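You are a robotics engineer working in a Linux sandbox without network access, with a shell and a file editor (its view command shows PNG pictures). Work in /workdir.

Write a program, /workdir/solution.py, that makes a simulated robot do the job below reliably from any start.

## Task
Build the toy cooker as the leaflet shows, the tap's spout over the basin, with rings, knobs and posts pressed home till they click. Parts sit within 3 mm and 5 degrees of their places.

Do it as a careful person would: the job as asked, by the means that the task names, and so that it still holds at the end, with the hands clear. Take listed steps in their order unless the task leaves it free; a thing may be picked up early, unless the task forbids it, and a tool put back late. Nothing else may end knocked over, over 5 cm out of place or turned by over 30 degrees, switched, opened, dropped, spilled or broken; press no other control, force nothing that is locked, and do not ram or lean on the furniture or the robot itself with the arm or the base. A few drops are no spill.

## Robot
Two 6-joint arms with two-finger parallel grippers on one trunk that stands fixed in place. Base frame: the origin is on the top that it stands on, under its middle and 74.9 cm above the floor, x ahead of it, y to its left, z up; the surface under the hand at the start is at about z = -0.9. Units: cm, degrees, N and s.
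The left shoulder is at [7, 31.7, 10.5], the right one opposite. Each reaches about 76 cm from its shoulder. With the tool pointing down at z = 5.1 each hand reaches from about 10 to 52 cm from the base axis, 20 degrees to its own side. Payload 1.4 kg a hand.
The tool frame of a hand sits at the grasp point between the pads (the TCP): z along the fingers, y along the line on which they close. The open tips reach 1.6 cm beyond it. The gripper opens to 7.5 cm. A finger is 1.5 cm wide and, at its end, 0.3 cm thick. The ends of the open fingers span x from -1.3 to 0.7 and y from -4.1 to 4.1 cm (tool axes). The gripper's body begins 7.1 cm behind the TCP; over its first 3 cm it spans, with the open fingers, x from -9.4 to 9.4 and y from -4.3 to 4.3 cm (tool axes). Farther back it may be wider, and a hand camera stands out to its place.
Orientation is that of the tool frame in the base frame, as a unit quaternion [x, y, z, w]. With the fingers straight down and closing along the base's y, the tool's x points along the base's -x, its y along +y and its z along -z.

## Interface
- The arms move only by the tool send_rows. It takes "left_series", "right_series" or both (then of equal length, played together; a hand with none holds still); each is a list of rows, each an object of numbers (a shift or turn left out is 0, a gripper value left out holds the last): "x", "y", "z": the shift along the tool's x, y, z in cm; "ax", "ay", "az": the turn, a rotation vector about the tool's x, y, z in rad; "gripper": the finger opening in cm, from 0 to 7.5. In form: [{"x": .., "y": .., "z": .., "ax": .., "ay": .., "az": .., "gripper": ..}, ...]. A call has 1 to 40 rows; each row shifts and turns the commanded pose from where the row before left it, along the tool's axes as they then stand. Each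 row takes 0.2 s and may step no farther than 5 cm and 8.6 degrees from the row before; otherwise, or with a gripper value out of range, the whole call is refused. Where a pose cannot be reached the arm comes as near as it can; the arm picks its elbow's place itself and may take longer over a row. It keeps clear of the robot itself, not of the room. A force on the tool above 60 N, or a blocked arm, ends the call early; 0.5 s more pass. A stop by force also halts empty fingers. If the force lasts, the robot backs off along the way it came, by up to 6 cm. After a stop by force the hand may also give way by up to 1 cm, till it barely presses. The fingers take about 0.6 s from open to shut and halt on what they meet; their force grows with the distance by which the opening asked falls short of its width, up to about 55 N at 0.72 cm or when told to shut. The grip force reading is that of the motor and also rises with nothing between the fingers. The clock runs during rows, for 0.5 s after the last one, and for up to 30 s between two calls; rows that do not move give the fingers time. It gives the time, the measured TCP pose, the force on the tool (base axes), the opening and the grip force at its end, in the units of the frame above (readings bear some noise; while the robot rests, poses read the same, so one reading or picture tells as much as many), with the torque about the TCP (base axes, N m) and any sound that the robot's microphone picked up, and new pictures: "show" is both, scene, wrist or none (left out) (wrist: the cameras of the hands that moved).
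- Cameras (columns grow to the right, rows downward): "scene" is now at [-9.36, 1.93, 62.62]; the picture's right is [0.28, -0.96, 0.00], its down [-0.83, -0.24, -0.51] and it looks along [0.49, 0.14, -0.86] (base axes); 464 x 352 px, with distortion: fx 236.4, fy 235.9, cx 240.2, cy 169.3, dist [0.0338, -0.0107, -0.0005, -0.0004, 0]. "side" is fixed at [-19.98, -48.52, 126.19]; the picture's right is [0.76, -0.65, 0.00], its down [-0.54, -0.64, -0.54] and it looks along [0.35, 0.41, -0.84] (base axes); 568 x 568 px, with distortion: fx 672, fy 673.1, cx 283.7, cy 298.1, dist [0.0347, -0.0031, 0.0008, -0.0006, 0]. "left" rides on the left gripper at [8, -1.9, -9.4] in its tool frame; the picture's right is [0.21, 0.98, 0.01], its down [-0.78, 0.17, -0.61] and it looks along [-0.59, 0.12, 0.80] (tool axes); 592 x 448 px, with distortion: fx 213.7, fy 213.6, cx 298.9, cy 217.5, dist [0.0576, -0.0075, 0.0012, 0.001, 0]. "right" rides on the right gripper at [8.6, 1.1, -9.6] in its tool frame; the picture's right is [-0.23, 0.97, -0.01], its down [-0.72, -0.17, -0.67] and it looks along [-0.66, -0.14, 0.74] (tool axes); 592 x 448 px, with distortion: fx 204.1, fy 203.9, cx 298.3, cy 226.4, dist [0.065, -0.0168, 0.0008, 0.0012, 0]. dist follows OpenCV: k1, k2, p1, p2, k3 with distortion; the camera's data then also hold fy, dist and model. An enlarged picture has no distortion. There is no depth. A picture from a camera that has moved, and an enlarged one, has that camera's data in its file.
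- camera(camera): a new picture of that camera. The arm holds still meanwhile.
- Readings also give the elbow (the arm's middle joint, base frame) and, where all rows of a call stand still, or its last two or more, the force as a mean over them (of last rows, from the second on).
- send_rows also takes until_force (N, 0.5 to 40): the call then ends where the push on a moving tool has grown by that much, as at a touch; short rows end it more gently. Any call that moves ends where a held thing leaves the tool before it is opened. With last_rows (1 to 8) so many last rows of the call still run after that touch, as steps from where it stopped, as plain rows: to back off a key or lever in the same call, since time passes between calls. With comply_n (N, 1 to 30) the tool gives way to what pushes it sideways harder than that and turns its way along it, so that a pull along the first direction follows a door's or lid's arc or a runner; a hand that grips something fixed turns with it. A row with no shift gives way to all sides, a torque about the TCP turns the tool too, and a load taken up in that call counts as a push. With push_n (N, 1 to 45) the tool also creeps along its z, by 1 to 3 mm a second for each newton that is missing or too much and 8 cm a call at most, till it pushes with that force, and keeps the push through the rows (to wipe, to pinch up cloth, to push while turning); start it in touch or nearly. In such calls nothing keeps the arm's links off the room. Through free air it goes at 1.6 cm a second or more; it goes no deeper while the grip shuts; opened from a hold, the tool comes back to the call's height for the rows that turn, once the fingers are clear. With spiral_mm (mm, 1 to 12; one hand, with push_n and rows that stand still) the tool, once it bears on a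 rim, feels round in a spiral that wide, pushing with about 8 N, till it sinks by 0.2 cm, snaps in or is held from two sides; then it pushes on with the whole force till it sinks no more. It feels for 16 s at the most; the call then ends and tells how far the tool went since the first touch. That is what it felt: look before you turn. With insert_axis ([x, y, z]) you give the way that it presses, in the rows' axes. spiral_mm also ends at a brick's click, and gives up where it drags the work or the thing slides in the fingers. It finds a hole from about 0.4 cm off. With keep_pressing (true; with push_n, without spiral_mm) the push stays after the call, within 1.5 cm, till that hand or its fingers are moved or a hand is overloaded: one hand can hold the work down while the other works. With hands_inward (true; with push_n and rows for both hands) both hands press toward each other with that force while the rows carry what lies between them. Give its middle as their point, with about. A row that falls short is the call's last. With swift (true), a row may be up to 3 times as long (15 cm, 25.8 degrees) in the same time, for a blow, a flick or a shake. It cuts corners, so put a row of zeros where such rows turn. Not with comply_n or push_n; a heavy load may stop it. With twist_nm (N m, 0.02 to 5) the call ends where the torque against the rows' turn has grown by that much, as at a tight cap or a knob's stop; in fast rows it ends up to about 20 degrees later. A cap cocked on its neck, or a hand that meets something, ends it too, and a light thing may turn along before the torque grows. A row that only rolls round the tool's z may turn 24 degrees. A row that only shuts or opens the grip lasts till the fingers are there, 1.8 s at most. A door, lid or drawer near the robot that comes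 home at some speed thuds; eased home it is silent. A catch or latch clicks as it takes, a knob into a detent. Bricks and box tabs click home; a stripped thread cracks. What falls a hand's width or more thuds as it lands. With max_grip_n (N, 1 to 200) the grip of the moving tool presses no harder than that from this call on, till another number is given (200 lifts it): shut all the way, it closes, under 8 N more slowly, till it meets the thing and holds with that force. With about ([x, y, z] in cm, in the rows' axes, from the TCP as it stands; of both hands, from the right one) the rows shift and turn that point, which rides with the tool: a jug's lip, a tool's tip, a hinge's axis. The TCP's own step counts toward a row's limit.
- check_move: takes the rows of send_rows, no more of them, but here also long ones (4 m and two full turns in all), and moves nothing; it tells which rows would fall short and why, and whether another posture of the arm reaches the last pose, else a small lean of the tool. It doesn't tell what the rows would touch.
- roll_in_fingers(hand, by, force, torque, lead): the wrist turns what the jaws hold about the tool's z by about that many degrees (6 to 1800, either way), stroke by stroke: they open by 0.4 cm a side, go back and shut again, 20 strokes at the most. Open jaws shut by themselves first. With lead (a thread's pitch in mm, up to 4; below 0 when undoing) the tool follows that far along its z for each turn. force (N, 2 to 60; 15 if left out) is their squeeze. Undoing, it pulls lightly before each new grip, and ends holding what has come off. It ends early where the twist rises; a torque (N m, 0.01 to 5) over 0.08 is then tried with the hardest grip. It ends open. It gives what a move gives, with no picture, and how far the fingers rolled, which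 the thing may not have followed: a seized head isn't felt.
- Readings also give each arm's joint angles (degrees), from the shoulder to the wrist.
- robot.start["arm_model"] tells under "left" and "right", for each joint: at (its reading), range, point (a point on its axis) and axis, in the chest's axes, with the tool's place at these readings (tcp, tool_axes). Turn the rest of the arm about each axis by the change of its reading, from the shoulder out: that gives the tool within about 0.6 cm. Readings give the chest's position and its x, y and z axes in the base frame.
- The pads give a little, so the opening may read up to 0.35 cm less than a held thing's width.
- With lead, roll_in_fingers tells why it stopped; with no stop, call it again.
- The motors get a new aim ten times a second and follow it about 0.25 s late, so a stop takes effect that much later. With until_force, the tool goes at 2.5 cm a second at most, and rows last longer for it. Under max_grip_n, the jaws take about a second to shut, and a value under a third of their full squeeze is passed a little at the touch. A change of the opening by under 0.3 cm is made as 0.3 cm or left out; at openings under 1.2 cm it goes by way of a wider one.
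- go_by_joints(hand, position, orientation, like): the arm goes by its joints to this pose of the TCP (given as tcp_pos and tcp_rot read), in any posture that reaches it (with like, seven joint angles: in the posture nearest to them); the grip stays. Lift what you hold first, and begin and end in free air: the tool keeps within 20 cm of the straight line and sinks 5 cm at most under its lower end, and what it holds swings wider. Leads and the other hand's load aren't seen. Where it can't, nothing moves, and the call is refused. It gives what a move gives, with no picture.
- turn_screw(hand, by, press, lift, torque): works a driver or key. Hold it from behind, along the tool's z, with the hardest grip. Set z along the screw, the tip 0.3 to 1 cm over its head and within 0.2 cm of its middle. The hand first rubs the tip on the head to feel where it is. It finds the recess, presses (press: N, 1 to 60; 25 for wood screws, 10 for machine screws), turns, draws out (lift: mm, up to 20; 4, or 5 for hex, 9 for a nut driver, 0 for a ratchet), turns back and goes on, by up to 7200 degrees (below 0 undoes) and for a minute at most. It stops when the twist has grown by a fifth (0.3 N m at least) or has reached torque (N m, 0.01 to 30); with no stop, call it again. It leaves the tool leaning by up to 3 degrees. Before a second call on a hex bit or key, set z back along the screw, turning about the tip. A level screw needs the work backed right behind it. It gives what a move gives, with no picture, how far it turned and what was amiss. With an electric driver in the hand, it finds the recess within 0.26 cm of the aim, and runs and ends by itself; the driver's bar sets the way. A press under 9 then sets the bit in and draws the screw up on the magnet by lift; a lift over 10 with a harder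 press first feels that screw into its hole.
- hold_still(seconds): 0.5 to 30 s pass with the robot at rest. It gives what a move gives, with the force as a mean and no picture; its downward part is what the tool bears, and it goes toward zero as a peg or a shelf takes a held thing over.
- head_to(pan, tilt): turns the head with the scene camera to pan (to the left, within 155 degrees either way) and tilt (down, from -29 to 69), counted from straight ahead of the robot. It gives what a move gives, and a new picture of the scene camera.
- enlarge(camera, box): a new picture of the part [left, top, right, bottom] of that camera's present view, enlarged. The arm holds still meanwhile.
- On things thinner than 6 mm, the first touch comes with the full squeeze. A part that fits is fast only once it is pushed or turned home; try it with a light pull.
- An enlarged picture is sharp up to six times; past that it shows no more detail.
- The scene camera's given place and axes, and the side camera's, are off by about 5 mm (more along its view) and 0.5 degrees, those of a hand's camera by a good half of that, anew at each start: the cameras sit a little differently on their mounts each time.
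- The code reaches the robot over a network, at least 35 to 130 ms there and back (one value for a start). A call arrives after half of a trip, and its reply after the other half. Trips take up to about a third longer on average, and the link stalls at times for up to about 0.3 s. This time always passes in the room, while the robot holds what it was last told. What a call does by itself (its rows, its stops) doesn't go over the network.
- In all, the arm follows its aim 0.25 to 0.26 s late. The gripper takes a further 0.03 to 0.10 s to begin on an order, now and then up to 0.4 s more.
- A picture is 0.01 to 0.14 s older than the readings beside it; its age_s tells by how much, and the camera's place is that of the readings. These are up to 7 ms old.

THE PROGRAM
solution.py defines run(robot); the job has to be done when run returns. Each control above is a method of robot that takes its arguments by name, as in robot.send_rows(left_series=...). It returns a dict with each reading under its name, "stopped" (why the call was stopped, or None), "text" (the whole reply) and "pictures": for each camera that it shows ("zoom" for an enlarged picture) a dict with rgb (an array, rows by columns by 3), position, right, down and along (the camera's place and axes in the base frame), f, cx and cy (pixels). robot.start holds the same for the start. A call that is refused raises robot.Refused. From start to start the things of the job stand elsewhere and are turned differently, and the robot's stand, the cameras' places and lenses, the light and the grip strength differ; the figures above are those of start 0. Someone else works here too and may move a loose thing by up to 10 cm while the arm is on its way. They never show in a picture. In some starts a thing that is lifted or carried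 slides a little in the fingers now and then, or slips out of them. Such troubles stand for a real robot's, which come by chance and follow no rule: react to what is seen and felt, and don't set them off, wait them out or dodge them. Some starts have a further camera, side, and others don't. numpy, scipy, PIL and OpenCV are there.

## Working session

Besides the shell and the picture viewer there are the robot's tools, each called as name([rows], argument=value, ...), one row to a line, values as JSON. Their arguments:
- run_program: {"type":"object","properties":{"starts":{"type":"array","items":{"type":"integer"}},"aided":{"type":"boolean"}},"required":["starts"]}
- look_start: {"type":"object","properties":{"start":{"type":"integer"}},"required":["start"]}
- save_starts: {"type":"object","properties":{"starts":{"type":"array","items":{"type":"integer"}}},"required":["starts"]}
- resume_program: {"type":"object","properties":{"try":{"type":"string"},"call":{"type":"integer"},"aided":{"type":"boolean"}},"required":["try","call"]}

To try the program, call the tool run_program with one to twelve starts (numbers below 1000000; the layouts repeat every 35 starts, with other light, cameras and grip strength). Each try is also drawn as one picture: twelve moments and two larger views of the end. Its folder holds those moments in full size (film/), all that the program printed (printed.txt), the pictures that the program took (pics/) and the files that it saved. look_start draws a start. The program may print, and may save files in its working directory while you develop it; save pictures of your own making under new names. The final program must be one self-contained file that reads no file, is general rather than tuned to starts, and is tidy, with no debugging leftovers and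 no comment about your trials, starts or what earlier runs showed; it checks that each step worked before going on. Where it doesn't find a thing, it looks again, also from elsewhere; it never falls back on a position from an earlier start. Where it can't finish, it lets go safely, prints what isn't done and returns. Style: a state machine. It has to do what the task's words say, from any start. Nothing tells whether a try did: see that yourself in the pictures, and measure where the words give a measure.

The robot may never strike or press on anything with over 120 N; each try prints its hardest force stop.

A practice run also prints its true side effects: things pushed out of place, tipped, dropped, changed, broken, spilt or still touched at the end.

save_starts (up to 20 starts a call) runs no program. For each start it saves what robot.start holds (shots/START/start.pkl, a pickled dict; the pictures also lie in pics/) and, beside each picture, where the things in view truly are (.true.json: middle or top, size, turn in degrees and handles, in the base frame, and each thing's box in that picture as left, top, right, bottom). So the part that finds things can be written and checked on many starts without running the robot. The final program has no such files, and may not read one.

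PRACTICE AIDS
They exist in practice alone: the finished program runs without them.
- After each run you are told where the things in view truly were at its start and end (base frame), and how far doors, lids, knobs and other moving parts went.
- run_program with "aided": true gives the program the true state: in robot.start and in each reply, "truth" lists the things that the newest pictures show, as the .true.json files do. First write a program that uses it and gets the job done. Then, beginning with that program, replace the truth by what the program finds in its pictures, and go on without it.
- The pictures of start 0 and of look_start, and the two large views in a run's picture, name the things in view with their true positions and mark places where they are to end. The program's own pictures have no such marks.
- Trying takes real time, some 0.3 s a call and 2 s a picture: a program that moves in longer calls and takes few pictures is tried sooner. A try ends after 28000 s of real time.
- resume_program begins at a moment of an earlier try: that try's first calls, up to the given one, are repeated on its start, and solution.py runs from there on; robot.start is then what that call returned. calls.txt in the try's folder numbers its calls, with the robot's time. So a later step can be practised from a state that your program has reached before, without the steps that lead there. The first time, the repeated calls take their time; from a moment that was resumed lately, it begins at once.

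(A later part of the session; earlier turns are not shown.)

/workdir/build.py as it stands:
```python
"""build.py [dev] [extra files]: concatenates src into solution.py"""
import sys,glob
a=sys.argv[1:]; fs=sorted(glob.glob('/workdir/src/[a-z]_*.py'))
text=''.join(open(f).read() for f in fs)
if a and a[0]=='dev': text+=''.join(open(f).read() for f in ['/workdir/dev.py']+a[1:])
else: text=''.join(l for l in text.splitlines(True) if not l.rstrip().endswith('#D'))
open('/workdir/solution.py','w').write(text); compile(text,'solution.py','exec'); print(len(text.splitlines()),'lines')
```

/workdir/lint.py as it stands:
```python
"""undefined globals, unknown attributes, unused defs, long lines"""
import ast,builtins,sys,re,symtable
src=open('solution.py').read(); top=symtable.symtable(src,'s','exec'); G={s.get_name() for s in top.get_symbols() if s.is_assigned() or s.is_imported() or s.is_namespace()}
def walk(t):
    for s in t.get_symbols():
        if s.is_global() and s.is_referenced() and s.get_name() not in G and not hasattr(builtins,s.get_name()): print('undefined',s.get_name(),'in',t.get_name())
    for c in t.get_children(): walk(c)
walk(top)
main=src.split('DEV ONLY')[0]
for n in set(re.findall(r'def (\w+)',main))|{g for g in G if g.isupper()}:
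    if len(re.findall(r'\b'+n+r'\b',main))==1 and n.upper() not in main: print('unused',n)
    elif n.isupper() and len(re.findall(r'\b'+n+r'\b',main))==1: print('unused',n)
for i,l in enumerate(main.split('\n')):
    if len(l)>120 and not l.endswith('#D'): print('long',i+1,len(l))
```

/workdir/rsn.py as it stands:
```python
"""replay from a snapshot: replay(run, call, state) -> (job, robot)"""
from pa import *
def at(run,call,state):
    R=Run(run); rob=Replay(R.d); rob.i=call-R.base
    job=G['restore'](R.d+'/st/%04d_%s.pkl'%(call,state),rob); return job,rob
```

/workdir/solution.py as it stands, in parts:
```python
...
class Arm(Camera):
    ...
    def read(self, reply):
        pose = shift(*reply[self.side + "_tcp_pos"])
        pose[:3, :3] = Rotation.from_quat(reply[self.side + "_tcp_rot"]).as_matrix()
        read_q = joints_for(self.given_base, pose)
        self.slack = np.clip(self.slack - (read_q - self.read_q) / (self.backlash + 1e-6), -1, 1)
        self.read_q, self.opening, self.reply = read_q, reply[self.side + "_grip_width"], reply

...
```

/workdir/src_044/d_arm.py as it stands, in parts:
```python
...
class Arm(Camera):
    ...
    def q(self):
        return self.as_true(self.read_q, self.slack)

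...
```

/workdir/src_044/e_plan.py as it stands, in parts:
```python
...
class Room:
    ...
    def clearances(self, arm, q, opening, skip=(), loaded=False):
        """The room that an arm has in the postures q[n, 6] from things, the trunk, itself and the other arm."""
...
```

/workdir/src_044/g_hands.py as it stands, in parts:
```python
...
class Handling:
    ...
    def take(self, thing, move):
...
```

run_program(starts=[281,282,283,284,285,286,287,288,289,290,291,292])

```text
start 281: the program ran to its end; ended at 1546 s after 1062 calls; force stops 0; side effects: none; picture: runs/044_start281/film.png
truly, at the start (base frame, cm): toy cooker block middle [33.9, 31.9, 3.7], turned -81.0 degrees; toy sink basin middle [24.0, 1.6, 0.9], turned -149.0 degrees; toy tap middle [56.8, 11.4, 0.4], turned 65.0 degrees; tiled back board middle [67.5, 39.2, 5.7], turned 3.0 degrees; red toy plank middle [25.3, -10.6, 0.4], turned 35.0 degrees; toy hob ring middle [5.7, 15.0, 0.3], turned 80.0 degrees; toy hob ring middle [39.8, 8.3, 0.3], turned -36.0 degrees; red toy knob middle [11.1, 19.5, 0.6], turned -32.0 degrees; red toy knob middle [15.5, 15.0, 0.6], turned 177.0 degrees; blue toy knob middle [12.3, 7.6, 0.6], turned -139.0 degrees; grooved post middle [76.4, 44.7, 7.8], turned 3.0 degrees; grooved post middle [58.2, 43.7, 7.8], turned -180.0 degrees; leaflet middle [49.4, -16.4, 12.3], turned -157.0 degrees; pencil case middle [15.3, -41.7, 2.7], turned -160.0 degrees; parts rest middle [67.4, 41.8, 0.7], turned -177.0 degrees
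truly, at the end (base frame, cm): toy cooker block middle [33.7, 32.9, 3.7], turned -152.0 degrees; toy sink basin middle [26.8, 30.0, 6.0], turned -91.0 degrees; toy tap middle [28.5, 26.9, 8.2], turned -152.0 degrees; tiled back board middle [37.2, 26.4, 12.1], turned 28.0 degrees; red toy plank middle [37.2, 26.4, 18.6], turned -151.0 degrees; toy hob ring middle [35.8, 33.6, 7.3], turned 93.0 degrees; toy hob ring middle [42.2, 37.1, 7.3], turned 7.0 degrees; red toy knob middle [32.5, 39.6, 7.6], turned 86.0 degrees; red toy knob middle [39.0, 43.0, 7.6], turned -140.0 degrees; blue toy knob middle [24.1, 35.0, 7.6], turned 9.0 degrees; grooved post middle [26.1, 20.4, 11.8], turned 28.0 degrees; grooved post middle [48.4, 32.4, 11.8], turned -152.0 degrees
The cooker is built.

start 282: the program ran to its end; ended at 1543 s after 996 calls; force stops 0; side effects: none; picture: runs/044_start282/film.png
truly, at the start (base frame, cm): toy cooker block middle [42.2, 6.3, 3.5], turned -76.0 degrees; toy sink basin middle [40.1, -36.0, 1.1], turned 39.0 degrees; toy tap middle [15.1, 36.1, 0.7], turned 103.0 degrees; tiled back board middle [30.0, 33.6, 5.3], turned 74.0 degrees; red toy plank middle [49.8, -22.1, 0.7], turned -86.0 degrees; toy hob ring middle [41.5, -22.6, 0.6], turned 105.0 degrees; toy hob ring middle [24.2, -17.2, 0.6], turned -149.0 degrees; red toy knob middle [12.0, 1.6, 0.9], turned 132.0 degrees; red toy knob middle [30.4, -8.9, 0.9], turned 39.0 degrees; blue toy knob middle [33.8, -26.1, 0.9], turned 50.0 degrees; grooved post middle [28.2, 42.4, 7.1], turned 74.0 degrees; grooved post middle [23.7, 27.2, 7.1], turned 74.0 degrees; parts rest middle [27.9, 34.2, 0.9], turned -106.0 degrees; leaflet middle [62.5, 16.6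, 13.7], turned -76.0 degrees; ball of twine middle [56.8, 66.2, 3.4], turned -40.0 degrees; pencil case middle [80.9, -40.8, 3.1], turned -71.0 degrees
truly, at the end (base frame, cm): toy cooker block middle [34.2, 6.0, 3.5], turned -107.0 degrees; toy sink basin middle [31.7, -0.1, 5.5], turned 67.0 degrees; toy tap middle [34.6, -0.9, 7.5], turned -107.0 degrees; tiled back board middle [40.3, 4.2, 10.8], turned 73.0 degrees; red toy plank middle [40.3, 4.1, 16.5], turned -107.0 degrees; toy hob ring middle [35.0, 7.7, 6.7], turned 149.0 degrees; toy hob ring middle [36.8, 13.8, 6.7], turned -107.0 degrees; red toy knob middle [29.3, 9.4, 6.9], turned 176.0 degrees; red toy knob middle [31.2, 15.5, 6.9], turned 51.0 degrees; blue toy knob middle [26.9, 1.4, 6.9], turned 33.0 degrees; grooved post middle [37.1, -6.4, 10.6], turned 73.0 degrees; grooved post middle [43.5, 14.7, 10.6], turned 73.0 degrees
The cooker is built.

start 283: the program ran to its end; ended at 1064 s after 762 calls; force stops 0; side effects: none; picture: runs/044_start283/film.png
truly, at the start (base frame, cm): toy cooker block middle [30.8, -3.1, 3.3], turned 3.0 degrees; toy sink basin middle [16.0, -48.4, 0.8], turned 16.0 degrees; toy tap middle [27.7, 17.1, 0.4], turned 0.0 degrees; tiled back board middle [45.1, 25.8, 5.3], turned 114.0 degrees; red toy plank middle [54.1, -43.4, 0.3], turned 146.0 degrees; toy hob ring middle [45.1, -21.0, 0.3], turned -19.0 degrees; toy hob ring middle [22.2, -39.2, 0.3], turned 148.0 degrees; red toy knob middle [35.5, -23.9, 0.5], turned -23.0 degrees; red toy knob middle [51.6, -19.2, 0.5], turned 157.0 degrees; blue toy knob middle [31.3, -34.6, 0.5], turned -85.0 degrees; grooved post middle [37.5, 31.6, 7.2], turned 114.0 degrees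; grooved post middle [44.4, 16.2, 7.2], turned -71.0 degrees; parts rest middle [43.0, 24.8, 0.6], turned -66.0 degrees; ball of twine middle [58.6, 56.9, 3.3], turned -39.0 degrees; leaflet middle [67.9, 0.1, 12.3], turned -79.0 degrees; pencil case middle [73.1, -55.9, 2.5], turned -104.0 degrees
truly, at the end (base frame, cm): toy cooker block middle [30.8, -3.1, 3.3], turned 3.0 degrees; toy sink basin middle [37.8, -3.3, 5.5], turned 109.0 degrees; toy tap middle [37.6, -0.2, 7.6], turned 2.0 degrees; tiled back board middle [30.4, 3.7, 11.2], turned -177.0 degrees; red toy plank middle [30.4, 3.7, 17.2], turned -177.0 degrees; toy hob ring middle [22.0, -3.3, 6.7], turned 29.0 degrees; toy hob ring middle [28.8, -2.9, 6.7], turned -179.0 degrees; red toy knob middle [22.4, -9.6, 7.0], turned 40.0 degrees; red toy knob middle [29.1, -9.2, 7.0], turned 175.0 degrees; blue toy knob middle [38.1, -8.7, 7.0], turned 22.0 degrees; grooved post middle [18.7, 3.1, 10.9], turned 3.0 degrees; grooved post middle [42.2, 4.4, 10.9], turned 3.0 degrees
The cooker is built.

start 284: the program ran to its end; ended at 1334 s after 928 calls; force stops 0; side effects: none; picture: runs/044_start284/film.png
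truly, at the start (base frame, cm): toy cooker block middle [30.9, 18.7, 3.6], turned -84.0 degrees; toy sink basin middle [49.9, 4.7, 1.1], turned -120.0 degrees; toy tap middle [51.7, 34.1, 0.6], turned -37.0 degrees; tiled back board middle [35.4, 46.9, 5.6], turned 58.0 degrees; red toy plank middle [53.2, -21.5, 0.6], turned 3.0 degrees; toy hob ring middle [26.9, -12.5, 0.5], turned -28.0 degrees; toy hob ring middle [43.5, -2.7, 0.5], turned 92.0 degrees; red toy knob middle [8.1, -2.5, 0.8], turned 35.0 degrees; red toy knob middle [50.9, 24.0, 0.8], turned 31.0 degrees; blue toy knob middle [25.1, -18.4, 0.8], turned -171.0 degrees; grooved post middle [35.9, 56.6, 7.6], turned 58.0 degrees; grooved post middle [27.0, 42.1, 7.6], turned 58.0 degrees; parts rest middle [33.3, 48.2, 0.9], turned -122.0 degrees; leaflet middle [67.5, 16.6, 12.7], turned -98.0 degrees; pencil case middle [68.6, -38.7, 2.6], turned -95.0 degrees
truly, at the end (base frame, cm): toy cooker block middle [30.9, 14.9, 3.6], turned -8.0 degrees; toy sink basin middle [37.8, 13.4, 5.8], turned -82.0 degrees; toy tap middle [38.2, 16.6, 7.9], turned -8.0 degrees; tiled back board middle [31.8, 21.8, 11.5], turned -8.0 degrees; red toy plank middle [31.8, 21.7, 17.7], turned 172.0 degrees; toy hob ring middle [29.0, 15.5, 7.1], turned -6.0 degrees; toy hob ring middle [22.2, 16.4, 7.1], turned 129.0 degrees; red toy knob middle [21.3, 10.1, 7.3], turned -33.0 degrees; red toy knob middle [28.1, 9.2, 7.3], turned -22.0 degrees; blue toy knob middle [37.1, 8.0, 7.3], turned -120.0 degrees; grooved post middle [20.1, 23.3, 11.3], turned -7.0 degrees; grooved post middle [43.6, 20.2, 11.3], turned -7.0 degrees
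take: the fingers do not get down to the basin
The cooker is built.

start 285: the program ran to its end; ended at 1189 s after 827 calls; force stops 0; side effects: none; picture: runs/044_start285/film.png
truly, at the start (base frame, cm): toy cooker block middle [20.3, -5.2, 3.3], turned -89.0 degrees; toy sink basin middle [11.9, -42.9, 1.0], turned 26.0 degrees; toy tap middle [40.5, 10.9, 0.6], turned -129.0 degrees; tiled back board middle [32.9, 30.7, 5.2], turned 100.0 degrees; red toy plank middle [49.7, -39.2, 0.5], turned 79.0 degrees; toy hob ring middle [29.8, -34.3, 0.5], turned 163.0 degrees; toy hob ring middle [45.4, -6.4, 0.5], turned -173.0 degrees; red toy knob middle [24.7, -41.4, 0.7], turned 74.0 degrees; red toy knob middle [24.5, -23.9, 0.7], turned 58.0 degrees; blue toy knob middle [39.4, -8.1, 0.7], turned 7.0 degrees; grooved post middle [27.4, 37.8, 7.0], turned 100.0 degrees; grooved post middle [30.0, 22.2, 7.0], turned 98.0 degrees; parts rest middle [30.7, 30.3, 0.8], turned -80.0 degrees; leaflet middle [61.7, 3.3, 13.8], turned -78.0 degrees; pencil case middle [68.6, -51.2, 3.0], turned -146.0 degrees; ball of twine middle [64.8, 58.5, 3.2], turned -24.0 degrees
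truly, at the end (base frame, cm): toy cooker block middle [20.3, -5.2, 3.3], turned -89.0 degrees; toy sink basin middle [19.8, -11.7, 5.3], turned 113.0 degrees; toy tap middle [22.7, -11.6, 7.3], turned -88.0 degrees; tiled back board middle [26.6, -5.0, 10.6], turned 91.0 degrees; red toy plank middle [26.7, -5.0, 16.3], turned -89.0 degrees; toy hob ring middle [20.4, 3.0, 6.5], turned -106.0 degrees; toy hob ring middle [20.5, -3.3, 6.5], turned -142.0 degrees; red toy knob middle [14.6, 2.9, 6.7], turned -151.0 degrees; red toy knob middle [14.7, -3.4, 6.7], turned 179.0 degrees; blue toy knob middle [14.8, -11.7, 6.7], turned -23.0 degrees; grooved post middle [26.5, 5.9, 10.4], turned 91.0 degrees; grooved post middle [26.8, -16.0, 10.4], turned 91.0 degrees
The cooker is built.

start 286: the program ran to its end; ended at 1439 s after 974 calls; force stops 0; side effects: none; picture: runs/044_start286/film.png
truly, at the start (base frame, cm): toy cooker block middle [27.4, -5.1, 3.3], turned -102.0 degrees; toy sink basin middle [31.5, -30.6, 0.6], turned -109.0 degrees; toy tap middle [38.5, 13.3, 0.2], turned -37.0 degrees; tiled back board middle [44.6, 28.2, 5.3], turned 62.0 degrees; red toy plank middle [43.6, -26.4, 0.1], turned -104.0 degrees; toy hob ring middle [17.2, -35.0, 0.1], turned -42.0 degrees; toy hob ring middle [15.2, -46.3, 0.1], turned 125.0 degrees; red toy knob middle [-3.4, -18.9, 0.3], turned -82.0 degrees; red toy knob middle [42.7, 6.4, 0.3], turned -148.0 degrees; blue toy knob middle [9.8, -9.9, 0.3], turned -4.0 degrees; grooved post middle [44.1, 38.4, 7.3], turned 62.0 degrees; grooved post middle [35.8, 22.9, 7.3], turned 62.0 degrees; parts rest middle [42.0, 29.6, 0.4], turned -118.0 degrees; leaflet middle [61.6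, -16.6, 11.7], turned -96.0 degrees; ball of twine middle [70.5, 40.7, 2.8], turned -92.0 degrees; pencil case middle [50.0, -66.3, 2.4], turned -133.0 degrees
truly, at the end (base frame, cm): toy cooker block middle [27.4, -5.0, 3.3], turned -102.0 degrees; toy sink basin middle [25.3, -12.0, 5.5], turned -61.0 degrees; toy tap middle [28.5, -12.6, 7.7], turned -102.0 degrees; tiled back board middle [34.4, -6.4, 11.4], turned 78.0 degrees; red toy plank middle [34.4, -6.5, 17.7], turned -102.0 degrees; toy hob ring middle [28.1, -3.1, 6.8], turned -9.0 degrees; toy hob ring middle [29.5, 3.8, 6.8], turned -67.0 degrees; red toy knob middle [21.7, -1.7, 7.1], turned -108.0 degrees; red toy knob middle [23.1, 5.2, 7.1], turned -144.0 degrees; blue toy knob middle [19.8, -10.9, 7.1], turned 42.0 degrees; grooved post middle [36.8, 5.5, 11.2], turned 78.0 degrees; grooved post middle [31.9, -18.4, 11.2], turned 78.0 degrees
take: the tap has moved
The cooker is built.

start 287: the program ran to its end; ended at 1354 s after 918 calls; force stops 0; side effects: none; picture: runs/044_start287/film.png
truly, at the start (base frame, cm): toy cooker block middle [35.9, 22.0, 3.8], turned -101.0 degrees; toy sink basin middle [52.2, 23.1, 1.3], turned 49.0 degrees; toy tap middle [23.9, 44.3, 0.8], turned 83.0 degrees; tiled back board middle [49.2, 48.0, 5.7], turned -111.0 degrees; red toy plank middle [37.3, -8.8, 0.8], turned -2.0 degrees; toy hob ring middle [9.4, -14.3, 0.7], turned -133.0 degrees; toy hob ring middle [28.9, -28.0, 0.7], turned -94.0 degrees; red toy knob middle [24.0, 4.7, 1.0], turned -64.0 degrees; red toy knob middle [20.8, -3.0, 1.0], turned -64.0 degrees; blue toy knob middle [17.1, 14.0, 1.0], turned 153.0 degrees; grooved post middle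 [48.0, 57.4, 7.6], turned -111.0 degrees; grooved post middle [42.0, 41.9, 7.6], turned -111.0 degrees; pencil case middle [58.0, -40.2, 2.8], turned -115.0 degrees; parts rest middle [47.0, 48.9, 1.1], turned -111.0 degrees
truly, at the end (base frame, cm): toy cooker block middle [32.5, 21.6, 3.8], turned -40.0 degrees; toy sink basin middle [37.3, 16.7, 5.9], turned 39.0 degrees; toy tap middle [39.4, 19.0, 7.9], turned -40.0 degrees; tiled back board middle [36.9, 26.7, 11.5], turned 140.0 degrees; red toy plank middle [36.9, 26.7, 17.4], turned -40.0 degrees; toy hob ring middle [31.2, 23.1, 7.1], turned -53.0 degrees; toy hob ring middle [26.2, 27.4, 7.1], turned 29.0 degrees; red toy knob middle [27.2, 18.4, 7.4], turned -75.0 degrees; red toy knob middle [22.2, 22.7, 7.4], turned -45.0 degrees; blue toy knob middle [33.9, 12.7, 7.4], turned 113.0 degrees; grooved post middle [45.7, 19.2, 11.2], turned 140.0 degrees; grooved post middle [28.1, 34.2, 11.2], turned -42.0 degrees
take: the tap is not where it was
The cooker is built.

start 288: the program ran to its end; ended at 1021 s after 728 calls; force stops 0; side effects: none; picture: runs/044_start288/film.png
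truly, at the start (base frame, cm): toy cooker block middle [28.2, 15.3, 3.4], turned 89.0 degrees; toy sink basin middle [30.9, -31.1, 0.8], turned -21.0 degrees; toy tap middle [39.8, 44.1, 0.8], turned 70.0 degrees; tiled back board middle [29.2, 44.5, 5.4], turned 54.0 degrees; red toy plank middle [52.6, -27.8, 0.3], turned -73.0 degrees; toy hob ring middle [34.8, -4.1, 0.3], turned -134.0 degrees; toy hob ring middle [46.0, -3.8, 0.3], turned -152.0 degrees; red toy knob middle [27.1, -4.2, 0.5], turned 125.0 degrees; red toy knob middle [46.9, 6.4, 0.5], turned -12.0 degrees; blue toy knob middle [18.1, -17.8, 0.5], turned -58.0 degrees; grooved post middle [30.4, 54.2, 7.4], turned 54.0 degrees; grooved post middle [20.4, 40.2, 7.4], turned 54.0 degrees; parts rest middle [27.2, 45.9, 0.6], turned -126.0 degrees; pencil case middle [69.1, -43.3, 2.5], turned -138.0 degrees
truly, at the end (base frame, cm): toy cooker block middle [28.2, 15.3, 3.4], turned 89.0 degrees; toy sink basin middle [29.0, 22.3, 5.6], turned 73.0 degrees; toy tap middle [25.8, 22.4, 7.7], turned 89.0 degrees; tiled back board middle [21.2, 15.4, 11.4], turned -91.0 degrees; red toy plank middle [21.3, 15.5, 17.6], turned 89.0 degrees; toy hob ring middle [27.9, 13.2, 6.9], turned -151.0 degrees; toy hob ring middle [27.7, 6.4, 6.9], turned -138.0 degrees; red toy knob middle [34.2, 13.1, 7.1], turned 154.0 degrees; red toy knob middle [34.1, 6.2, 7.1], turned -29.0 degrees; blue toy knob middle [34.5, 22.2, 7.1], turned 0.0 degrees; grooved post middle [21.5, 27.4, 11.1], turned 88.0 degrees; grooved post middle [20.9, 3.5, 11.1], turned -91.0 degrees
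The cooker is built.

start 289: the program ran to its end; ended at 1258 s after 851 calls; force stops 0; side effects: none; picture: runs/044_start289/film.png
truly, at the start (base frame, cm): toy cooker block middle [30.2, 18.5, 3.0], turned -101.0 degrees; toy sink basin middle [30.7, -3.2, 0.5], turned -131.0 degrees; toy tap middle [40.5, 38.8, 0.1], turned 159.0 degrees; tiled back board middle [30.6, 52.0, 4.9], turned 87.0 degrees; red toy plank middle [38.2, -16.1, 0.1], turned 96.0 degrees; toy hob ring middle [8.0, -7.9, 0.0], turned 59.0 degrees; toy hob ring middle [21.6, -10.0, 0.0], turned -177.0 degrees; red toy knob middle [10.8, 6.1, 0.3], turned 168.0 degrees; red toy knob middle [16.8, -30.7, 0.3], turned -46.0 degrees; blue toy knob middle [17.0, 3.6, 0.3], turned -42.0 degrees; grooved post middle [26.6, 60.4, 6.7], turned 87.0 degrees; grooved post middle [25.8, 44.1, 6.7], turned 87.0 degrees; pencil case middle [58.1, -36.4, 2.4], turned -111.0 degrees; parts rest middle [28.3, 52.1, 0.4], turned -93.0 degrees; leaflet middle [61.9, 7.5, 12.7], turned -95.0 degrees
truly, at the end (base frame, cm): toy cooker block middle [30.1, 18.4, 3.0], turned -55.0 degrees; toy sink basin middle [33.4, 12.5, 5.1], turned -111.0 degrees; toy tap middle [36.0, 14.2, 7.1], turned -55.0 degrees; tiled back board middle [35.5, 22.1, 10.5], turned -55.0 degrees; red toy plank middle [35.6, 22.1, 16.4], turned 125.0 degrees; toy hob ring middle [25.6, 25.5, 6.3], turned 138.0 degrees; toy hob ring middle [29.3, 20.1, 6.3], turned -128.0 degrees; red toy knob middle [20.6, 22.0, 6.5], turned -97.0 degrees; red toy knob middle [24.3, 16.7, 6.5], turned -176.0 degrees; blue toy knob middle [29.2, 9.6, 6.5], turned -98.0 degrees; grooved post middle [42.0, 12.8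, 10.3], turned -55.0 degrees; grooved post middle [29.1, 31.4, 10.3], turned 123.0 degrees
The cooker is built.

start 290: the program ran to its end; ended at 1339 s after 902 calls; force stops 0; side effects: none; picture: runs/044_start290/film.png
truly, at the start (base frame, cm): toy cooker block middle [35.4, 11.5, 3.3], turned -26.0 degrees; toy sink basin middle [38.9, -6.7, 0.6], turned 175.0 degrees; toy tap middle [26.3, 38.4, 0.1], turned 63.0 degrees; tiled back board middle [54.7, 36.6, 5.3], turned -107.0 degrees; red toy plank middle [44.5, -20.3, 0.0], turned -97.0 degrees; toy hob ring middle [30.2, -22.3, 0.0], turned 87.0 degrees; toy hob ring middle [6.4, -13.7, 0.0], turned 98.0 degrees; red toy knob middle [53.5, -15.7, 0.3], turned -34.0 degrees; red toy knob middle [22.0, -25.2, 0.3], turned 179.0 degrees; blue toy knob middle [13.6, -24.6, 0.3], turned 9.0 degrees; grooved post middle [52.6, 46.6, 7.4], turned -107.0 degrees; grooved post middle [47.5, 29.4, 7.4], turned -107.0 degrees; parts rest middle [52.3, 37.4, 0.4], turned -107.0 degrees; pencil case middle [61.2, -49.9, 2.1], turned -113.0 degrees; leaflet middle [65.6, 8.4, 12.0], turned -104.0 degrees
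truly, at the end (base frame, cm): toy cooker block middle [34.8, 11.7, 3.3], turned 4.0 degrees; toy sink basin middle [42.1, 11.5, 5.5], turned -166.0 degrees; toy tap middle [41.9, 14.9, 7.8], turned 3.0 degrees; tiled back board middle [34.2, 19.0, 11.6], turned -176.0 degrees; red toy plank middle [34.2, 19.0, 18.0], turned 4.0 degrees; toy hob ring middle [25.5, 11.4, 6.9], turned 136.0 degrees; toy hob ring middle [32.6, 11.9, 6.9], turned -153.0 degrees; red toy knob middle [33.1, 5.2, 7.1], turned 46.0 degrees; red toy knob middle [25.9, 4.7, 7.1], turned -102.0 degrees; blue toy knob middle [42.6, 5.9, 7.1], turned -62.0 degrees; grooved post middle [21.8, 18.1, 11.3], turned -176.0 degrees; grooved post middle [46.7, 19.8, 11.3], turned -176.0 degrees
take: the tap is not where it was
take: the fingers do not get down to the tap
The cooker is built.

start 291: the program ran to its end; ended at 1446 s after 938 calls; force stops 0; side effects: none; picture: runs/044_start291/film.png
truly, at the start (base frame, cm): toy cooker block middle [29.1, 19.7, 3.3], turned -169.0 degrees; toy sink basin middle [25.5, -32.5, 0.6], turned -17.0 degrees; toy tap middle [22.9, 63.5, 0.1], turned -58.0 degrees; tiled back board middle [23.3, 44.4, 5.3], turned 102.0 degrees; red toy plank middle [23.5, -9.9, 0.1], turned 98.0 degrees; toy hob ring middle [36.4, -12.1, 0.0], turned 57.0 degrees; toy hob ring middle [43.6, -26.7, 0.0], turned -14.0 degrees; red toy knob middle [6.3, -7.6, 0.3], turned -172.0 degrees; red toy knob middle [17.4, -18.6, 0.3], turned -8.0 degrees; blue toy knob middle [42.1, -0.6, 0.3], turned 160.0 degrees; grooved post middle [16.9, 52.1, 7.3], turned 102.0 degrees; grooved post middle [20.4, 34.8, 7.3], turned 102.0 degrees; leaflet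 middle [57.2, 17.2, 12.1], turned -81.0 degrees; parts rest middle [20.9, 43.9, 0.4], turned -78.0 degrees; pencil case middle [67.6, -37.9, 2.5], turned -126.0 degrees
truly, at the end (base frame, cm): toy cooker block middle [28.7, 16.5, 3.3], turned 164.0 degrees; toy sink basin middle [21.8, 19.1, 5.5], turned 103.0 degrees; toy tap middle [20.9, 15.9, 7.7], turned 165.0 degrees; tiled back board middle [26.8, 9.6, 11.5], turned -15.0 degrees; red toy plank middle [26.8, 9.6, 17.8], turned 165.0 degrees; toy hob ring middle [37.5, 13.8, 6.8], turned 87.0 degrees; toy hob ring middle [30.6, 15.7, 6.8], turned 1.0 degrees; red toy knob middle [32.4, 22.0, 7.1], turned -97.0 degrees; red toy knob middle [39.2, 20.1, 7.1], turned 67.0 degrees; blue toy knob middle [23.4, 24.5, 7.1], turned -110.0 degrees; grooved post middle [38.6, 6.3, 11.2], turned -16.0 degrees; grooved post middle [14.9, 12.9, 11.2], turned -15.0 degrees
The cooker is built.

start 292: the program ran to its end; ended at 1134 s after 817 calls; force stops 0; side effects: none; picture: runs/044_start292/film.png
truly, at the start (base frame, cm): toy cooker block middle [30.3, -4.2, 2.9], turned 79.0 degrees; toy sink basin middle [32.6, -30.8, 0.4], turned -171.0 degrees; toy tap middle [16.7, 23.9, 0.0], turned 120.0 degrees; tiled back board middle [41.8, 27.1, 4.8], turned 93.0 degrees; red toy plank middle [39.9, -46.5, -0.1], turned 73.0 degrees; toy hob ring middle [23.5, -35.3, -0.1], turned -13.0 degrees; toy hob ring middle [15.4, -53.0, -0.1], turned -151.0 degrees; red toy knob middle [21.3, -43.2, 0.1], turned -25.0 degrees; red toy knob middle [17.1, -22.5, 0.1], turned -119.0 degrees; blue toy knob middle [44.6, -11.2, 0.1], turned -42.0 degrees; grooved post middle [36.3, 35.2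, 6.8], turned 93.0 degrees; grooved post middle [37.3, 18.5, 6.8], turned 93.0 degrees; parts rest middle [39.0, 27.0, 0.2], turned -87.0 degrees; leaflet middle [62.4, -16.5, 12.0], turned -99.0 degrees; pencil case middle [53.3, -66.2, 2.4], turned -115.0 degrees; ball of twine middle [77.9, 39.2, 2.6], turned -56.0 degrees
truly, at the end (base frame, cm): toy cooker block middle [30.3, -4.2, 2.9], turned 79.0 degrees; toy sink basin middle [32.3, 2.5, 5.1], turned -120.0 degrees; toy tap middle [29.1, 3.1, 7.1], turned 79.0 degrees; tiled back board middle [23.7, -2.8, 10.7], turned 79.0 degrees; red toy plank middle [23.7, -2.9, 16.7], turned -101.0 degrees; toy hob ring middle [29.6, -6.1, 6.3], turned 66.0 degrees; toy hob ring middle [28.3, -12.7, 6.3], turned -42.0 degrees; red toy knob middle [34.4, -13.9, 6.5], turned 54.0 degrees; red toy knob middle [35.7, -7.3, 6.5], turned -100.0 degrees; blue toy knob middle [37.5, 1.4, 6.5], turned -68.0 degrees; grooved post middle [25.9, 8.5, 10.4], turned 78.0 degrees; grooved post middle [21.4, -14.3, 10.4], turned 79.0 degrees
The cooker is built.
```

```bash
cd /workdir; for s in 284 290; do grep -B9 -A16 "do not get down" runs/044_start$s/notes.txt | grep -v "== \|review" | cut -c1-130; echo; done; for d in runs/044_*; do echo -n "$(grep -c 'HEARD snap' $d/notes.txt) "; done; grep -h HEARD runs/044_*/notes.txt | awk '{print $4}' | sort | uniq -c
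```

```text
[153 85] confirm blue knob 0.64
[153 92] CHOSE basin 2.0 left 3 home tilt 24
[156 93] locate basin q 0.76 c 0.65 [-0.07  0.   -0.07  0.    0.    0.  ] ['0.76']
[160 93] locate basin q 0.73 c 0.77 [ 0.06 -0.01  0.11  0.    0.    0.  ] ['0.73']
[164 93] at grasp [ 0.38  0.13  0.49 -0.21  0.57  0.08]
[164 93] TROUBLE the fingers do not get down to the basin
[175 93] confirm ring 0.79
[176 93] confirm red knob 0.60
[177 93] confirm red knob 0.62
[178 93] confirm blue knob 0.64
[178 101] CHOSE basin 2.6 left 2 home tilt 16
[181 101] locate basin q 0.79 c 0.68 [-0.01 -0.06  0.02  0.    0.    0.  ] ['0.79']
[185 102] locate basin q 0.75 c 0.53 [ 0.01  0.04 -0.01  0.    0.    0.  ] ['0.75']
[189 102] at grasp [-0.08 -0.07 -0.04  0.04 -0.09 -0.05]
[190 102] width 5.4 5.63 [ 0.07  0.03  0.12 -0.08  0.3   0.22]

[200 229] CHOSE tap 13.0 left 53 socket tilt 45
[203 229] locate tap q 0.74 c 0.80 [ 0.19 -0.12 -0.03 -0.   -0.   -0.43] ['0.81']
[207 230] locate tap q 0.81 c 0.82 [-0.1   0.    0.08  0.   -0.    0.76] ['0.95']
[211 230] at grasp [ 0.76  0.14  0.   -0.35  1.63  1.02]
[211 230] TROUBLE the fingers do not get down to the tap
[222 230] confirm red knob 0.64
[223 230] confirm red knob 0.67
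[224 233] CHOSE tap 14.7 left 47 table tilt 78
[227 233] locate tap q 0.82 c 1.00 [-0.   -0.01 -0.12  0.   -0.    0.69] ['0.82']
[231 234] locate tap q 0.82 c 0.82 [ 0.04  0.09  0.01  0.   -0.    0.3 ] ['0.82']
[232 234] at grasp [ 0.05 -0.    0.14 -0.   -0.29  0.01]
[233 234] width 4.52 4.64 [ 0.07 -0.02  0.17  0.03 -0.05  0.02]

7 7 7 7 7 7 7 7 7 7 7 7      84 snap
```

```bash
cd /workdir && ./py <<'E'
from rsn import *
for run,c0,c1 in (('044_start284',153,164),('044_start290',200,211)):
    job,rob=at(run,c0,'TAKE'); A=G['Arm']; c=A.__dict__.get('_c') or A.call; A._c=c
    def cc(s,rows,**k):
        c(s,rows,**k)
        if rob.i>c1-7: print(rob.i,'off',(s.tool-s.target)[:3,3],'dq',np.degrees(s.q-s.aim),'F',s.force,'clr',job.room.clearances(s,s.q[None],s.opening,[job.thing])[:2,0])
        if rob.i>=c1: print(np.degrees(s.read_q)); raise End()
    A.call=cc
    try: job.take()
    except End as e: print('end',e)
E
./mc 2 420 044_284:160 044_290:207
```

```text
158 off [ 0.51 -0.2  -0.98] dq [ 0.19  1.39 -0.08 -1.47 -0.23  0.04] F [0.1 0.3 0. ] clr [2.99 7.  ]
159 off [-0.09 -0.07 -0.1 ] dq [-0.1  -0.27  0.71 -0.57 -0.   -0.31] F [-0.1 -0.2 -0.7] clr [2.82 7.  ]
161 off [ 0.72  0.09 -1.83] dq [ 0.51  1.92  0.92 -2.89 -0.06  0.38] F [ 0.2 -0.2  0.9] clr [2.21 7.  ]
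162 off [ 0.03  0.1  -0.19] dq [ 0.06 -0.1   0.65 -0.66  0.06  0.44] F [-1.3  1.1 -0.1] clr [2.12 7.  ]
163 off [ 0.25 -0.03  0.09] dq [ 0.06  0.76 -1.53  0.89  0.17 -0.01] F [-1.6  1.6 -0.1] clr [2.4 7. ]
164 off [-0.15  0.13 -0.6 ] dq [ 0.06  0.31  0.72 -0.43 -0.12  0.02] F [ 4.8 -3.2  0.8] clr [1.7 7. ]
[-32.16  44.    65.71  50.31  12.97 -29.63]
end 
205 off [ 1.15  0.27 -0.75] dq [ 0.76  5.33  0.02 -5.53 -0.69  0.24] F [ 0.  -0.8  0. ] clr [2.24 6.25]
206 off [-0.01 -0.02 -0.11] dq [-0.12 -0.    0.41 -0.62  0.18 -0.19] F [-0.3  0.9  3.4] clr [1.89 6.17]
208 off [ 0.81  0.39 -1.63] dq [ 0.81  6.83  0.94 -7.19 -0.3   0.3 ] F [-9.4 -1.6  7.1] clr [0.36 7.  ]
209 off [-0.46 -0.06 -0.16] dq [ 0.24 -0.77  0.22  1.37 -0.51  0.48] F [-14.9   1.1  14.2] clr [0.37 7.  ]
210 off [-0.51 -0.1  -0.35] dq [-0.21 -0.13  0.03  1.53  0.05  0.63] F [-18.9   1.6  17.2] clr [0.14 7.  ]
211 off [-0.52 -0.03 -0.36] dq [-0.21  0.11 -0.21  1.8   0.29  0.62] F [-20.9  -0.9  17.5] clr [0.11 7.  ]
[  6.4  -23.11 161.29  -5.17   9.88  -7.55]
end 
```

View /workdir/v/a.png

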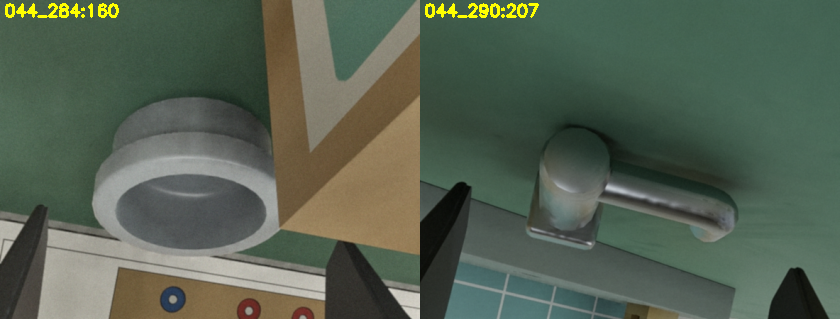

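```bash
cd /workdir && diff -r src src_044 && python3 build.py && python3 lint.py; wc -l solution.py; python3 -c "import ast;ast.parse(open('/workdir/solution.py').read())"; grep -n "#D\|open(\|pickle\|truth\|imwrite" solution.py | head; cp solution.py solution_045.py
```

```text
2693 lines
2693 solution.py
```

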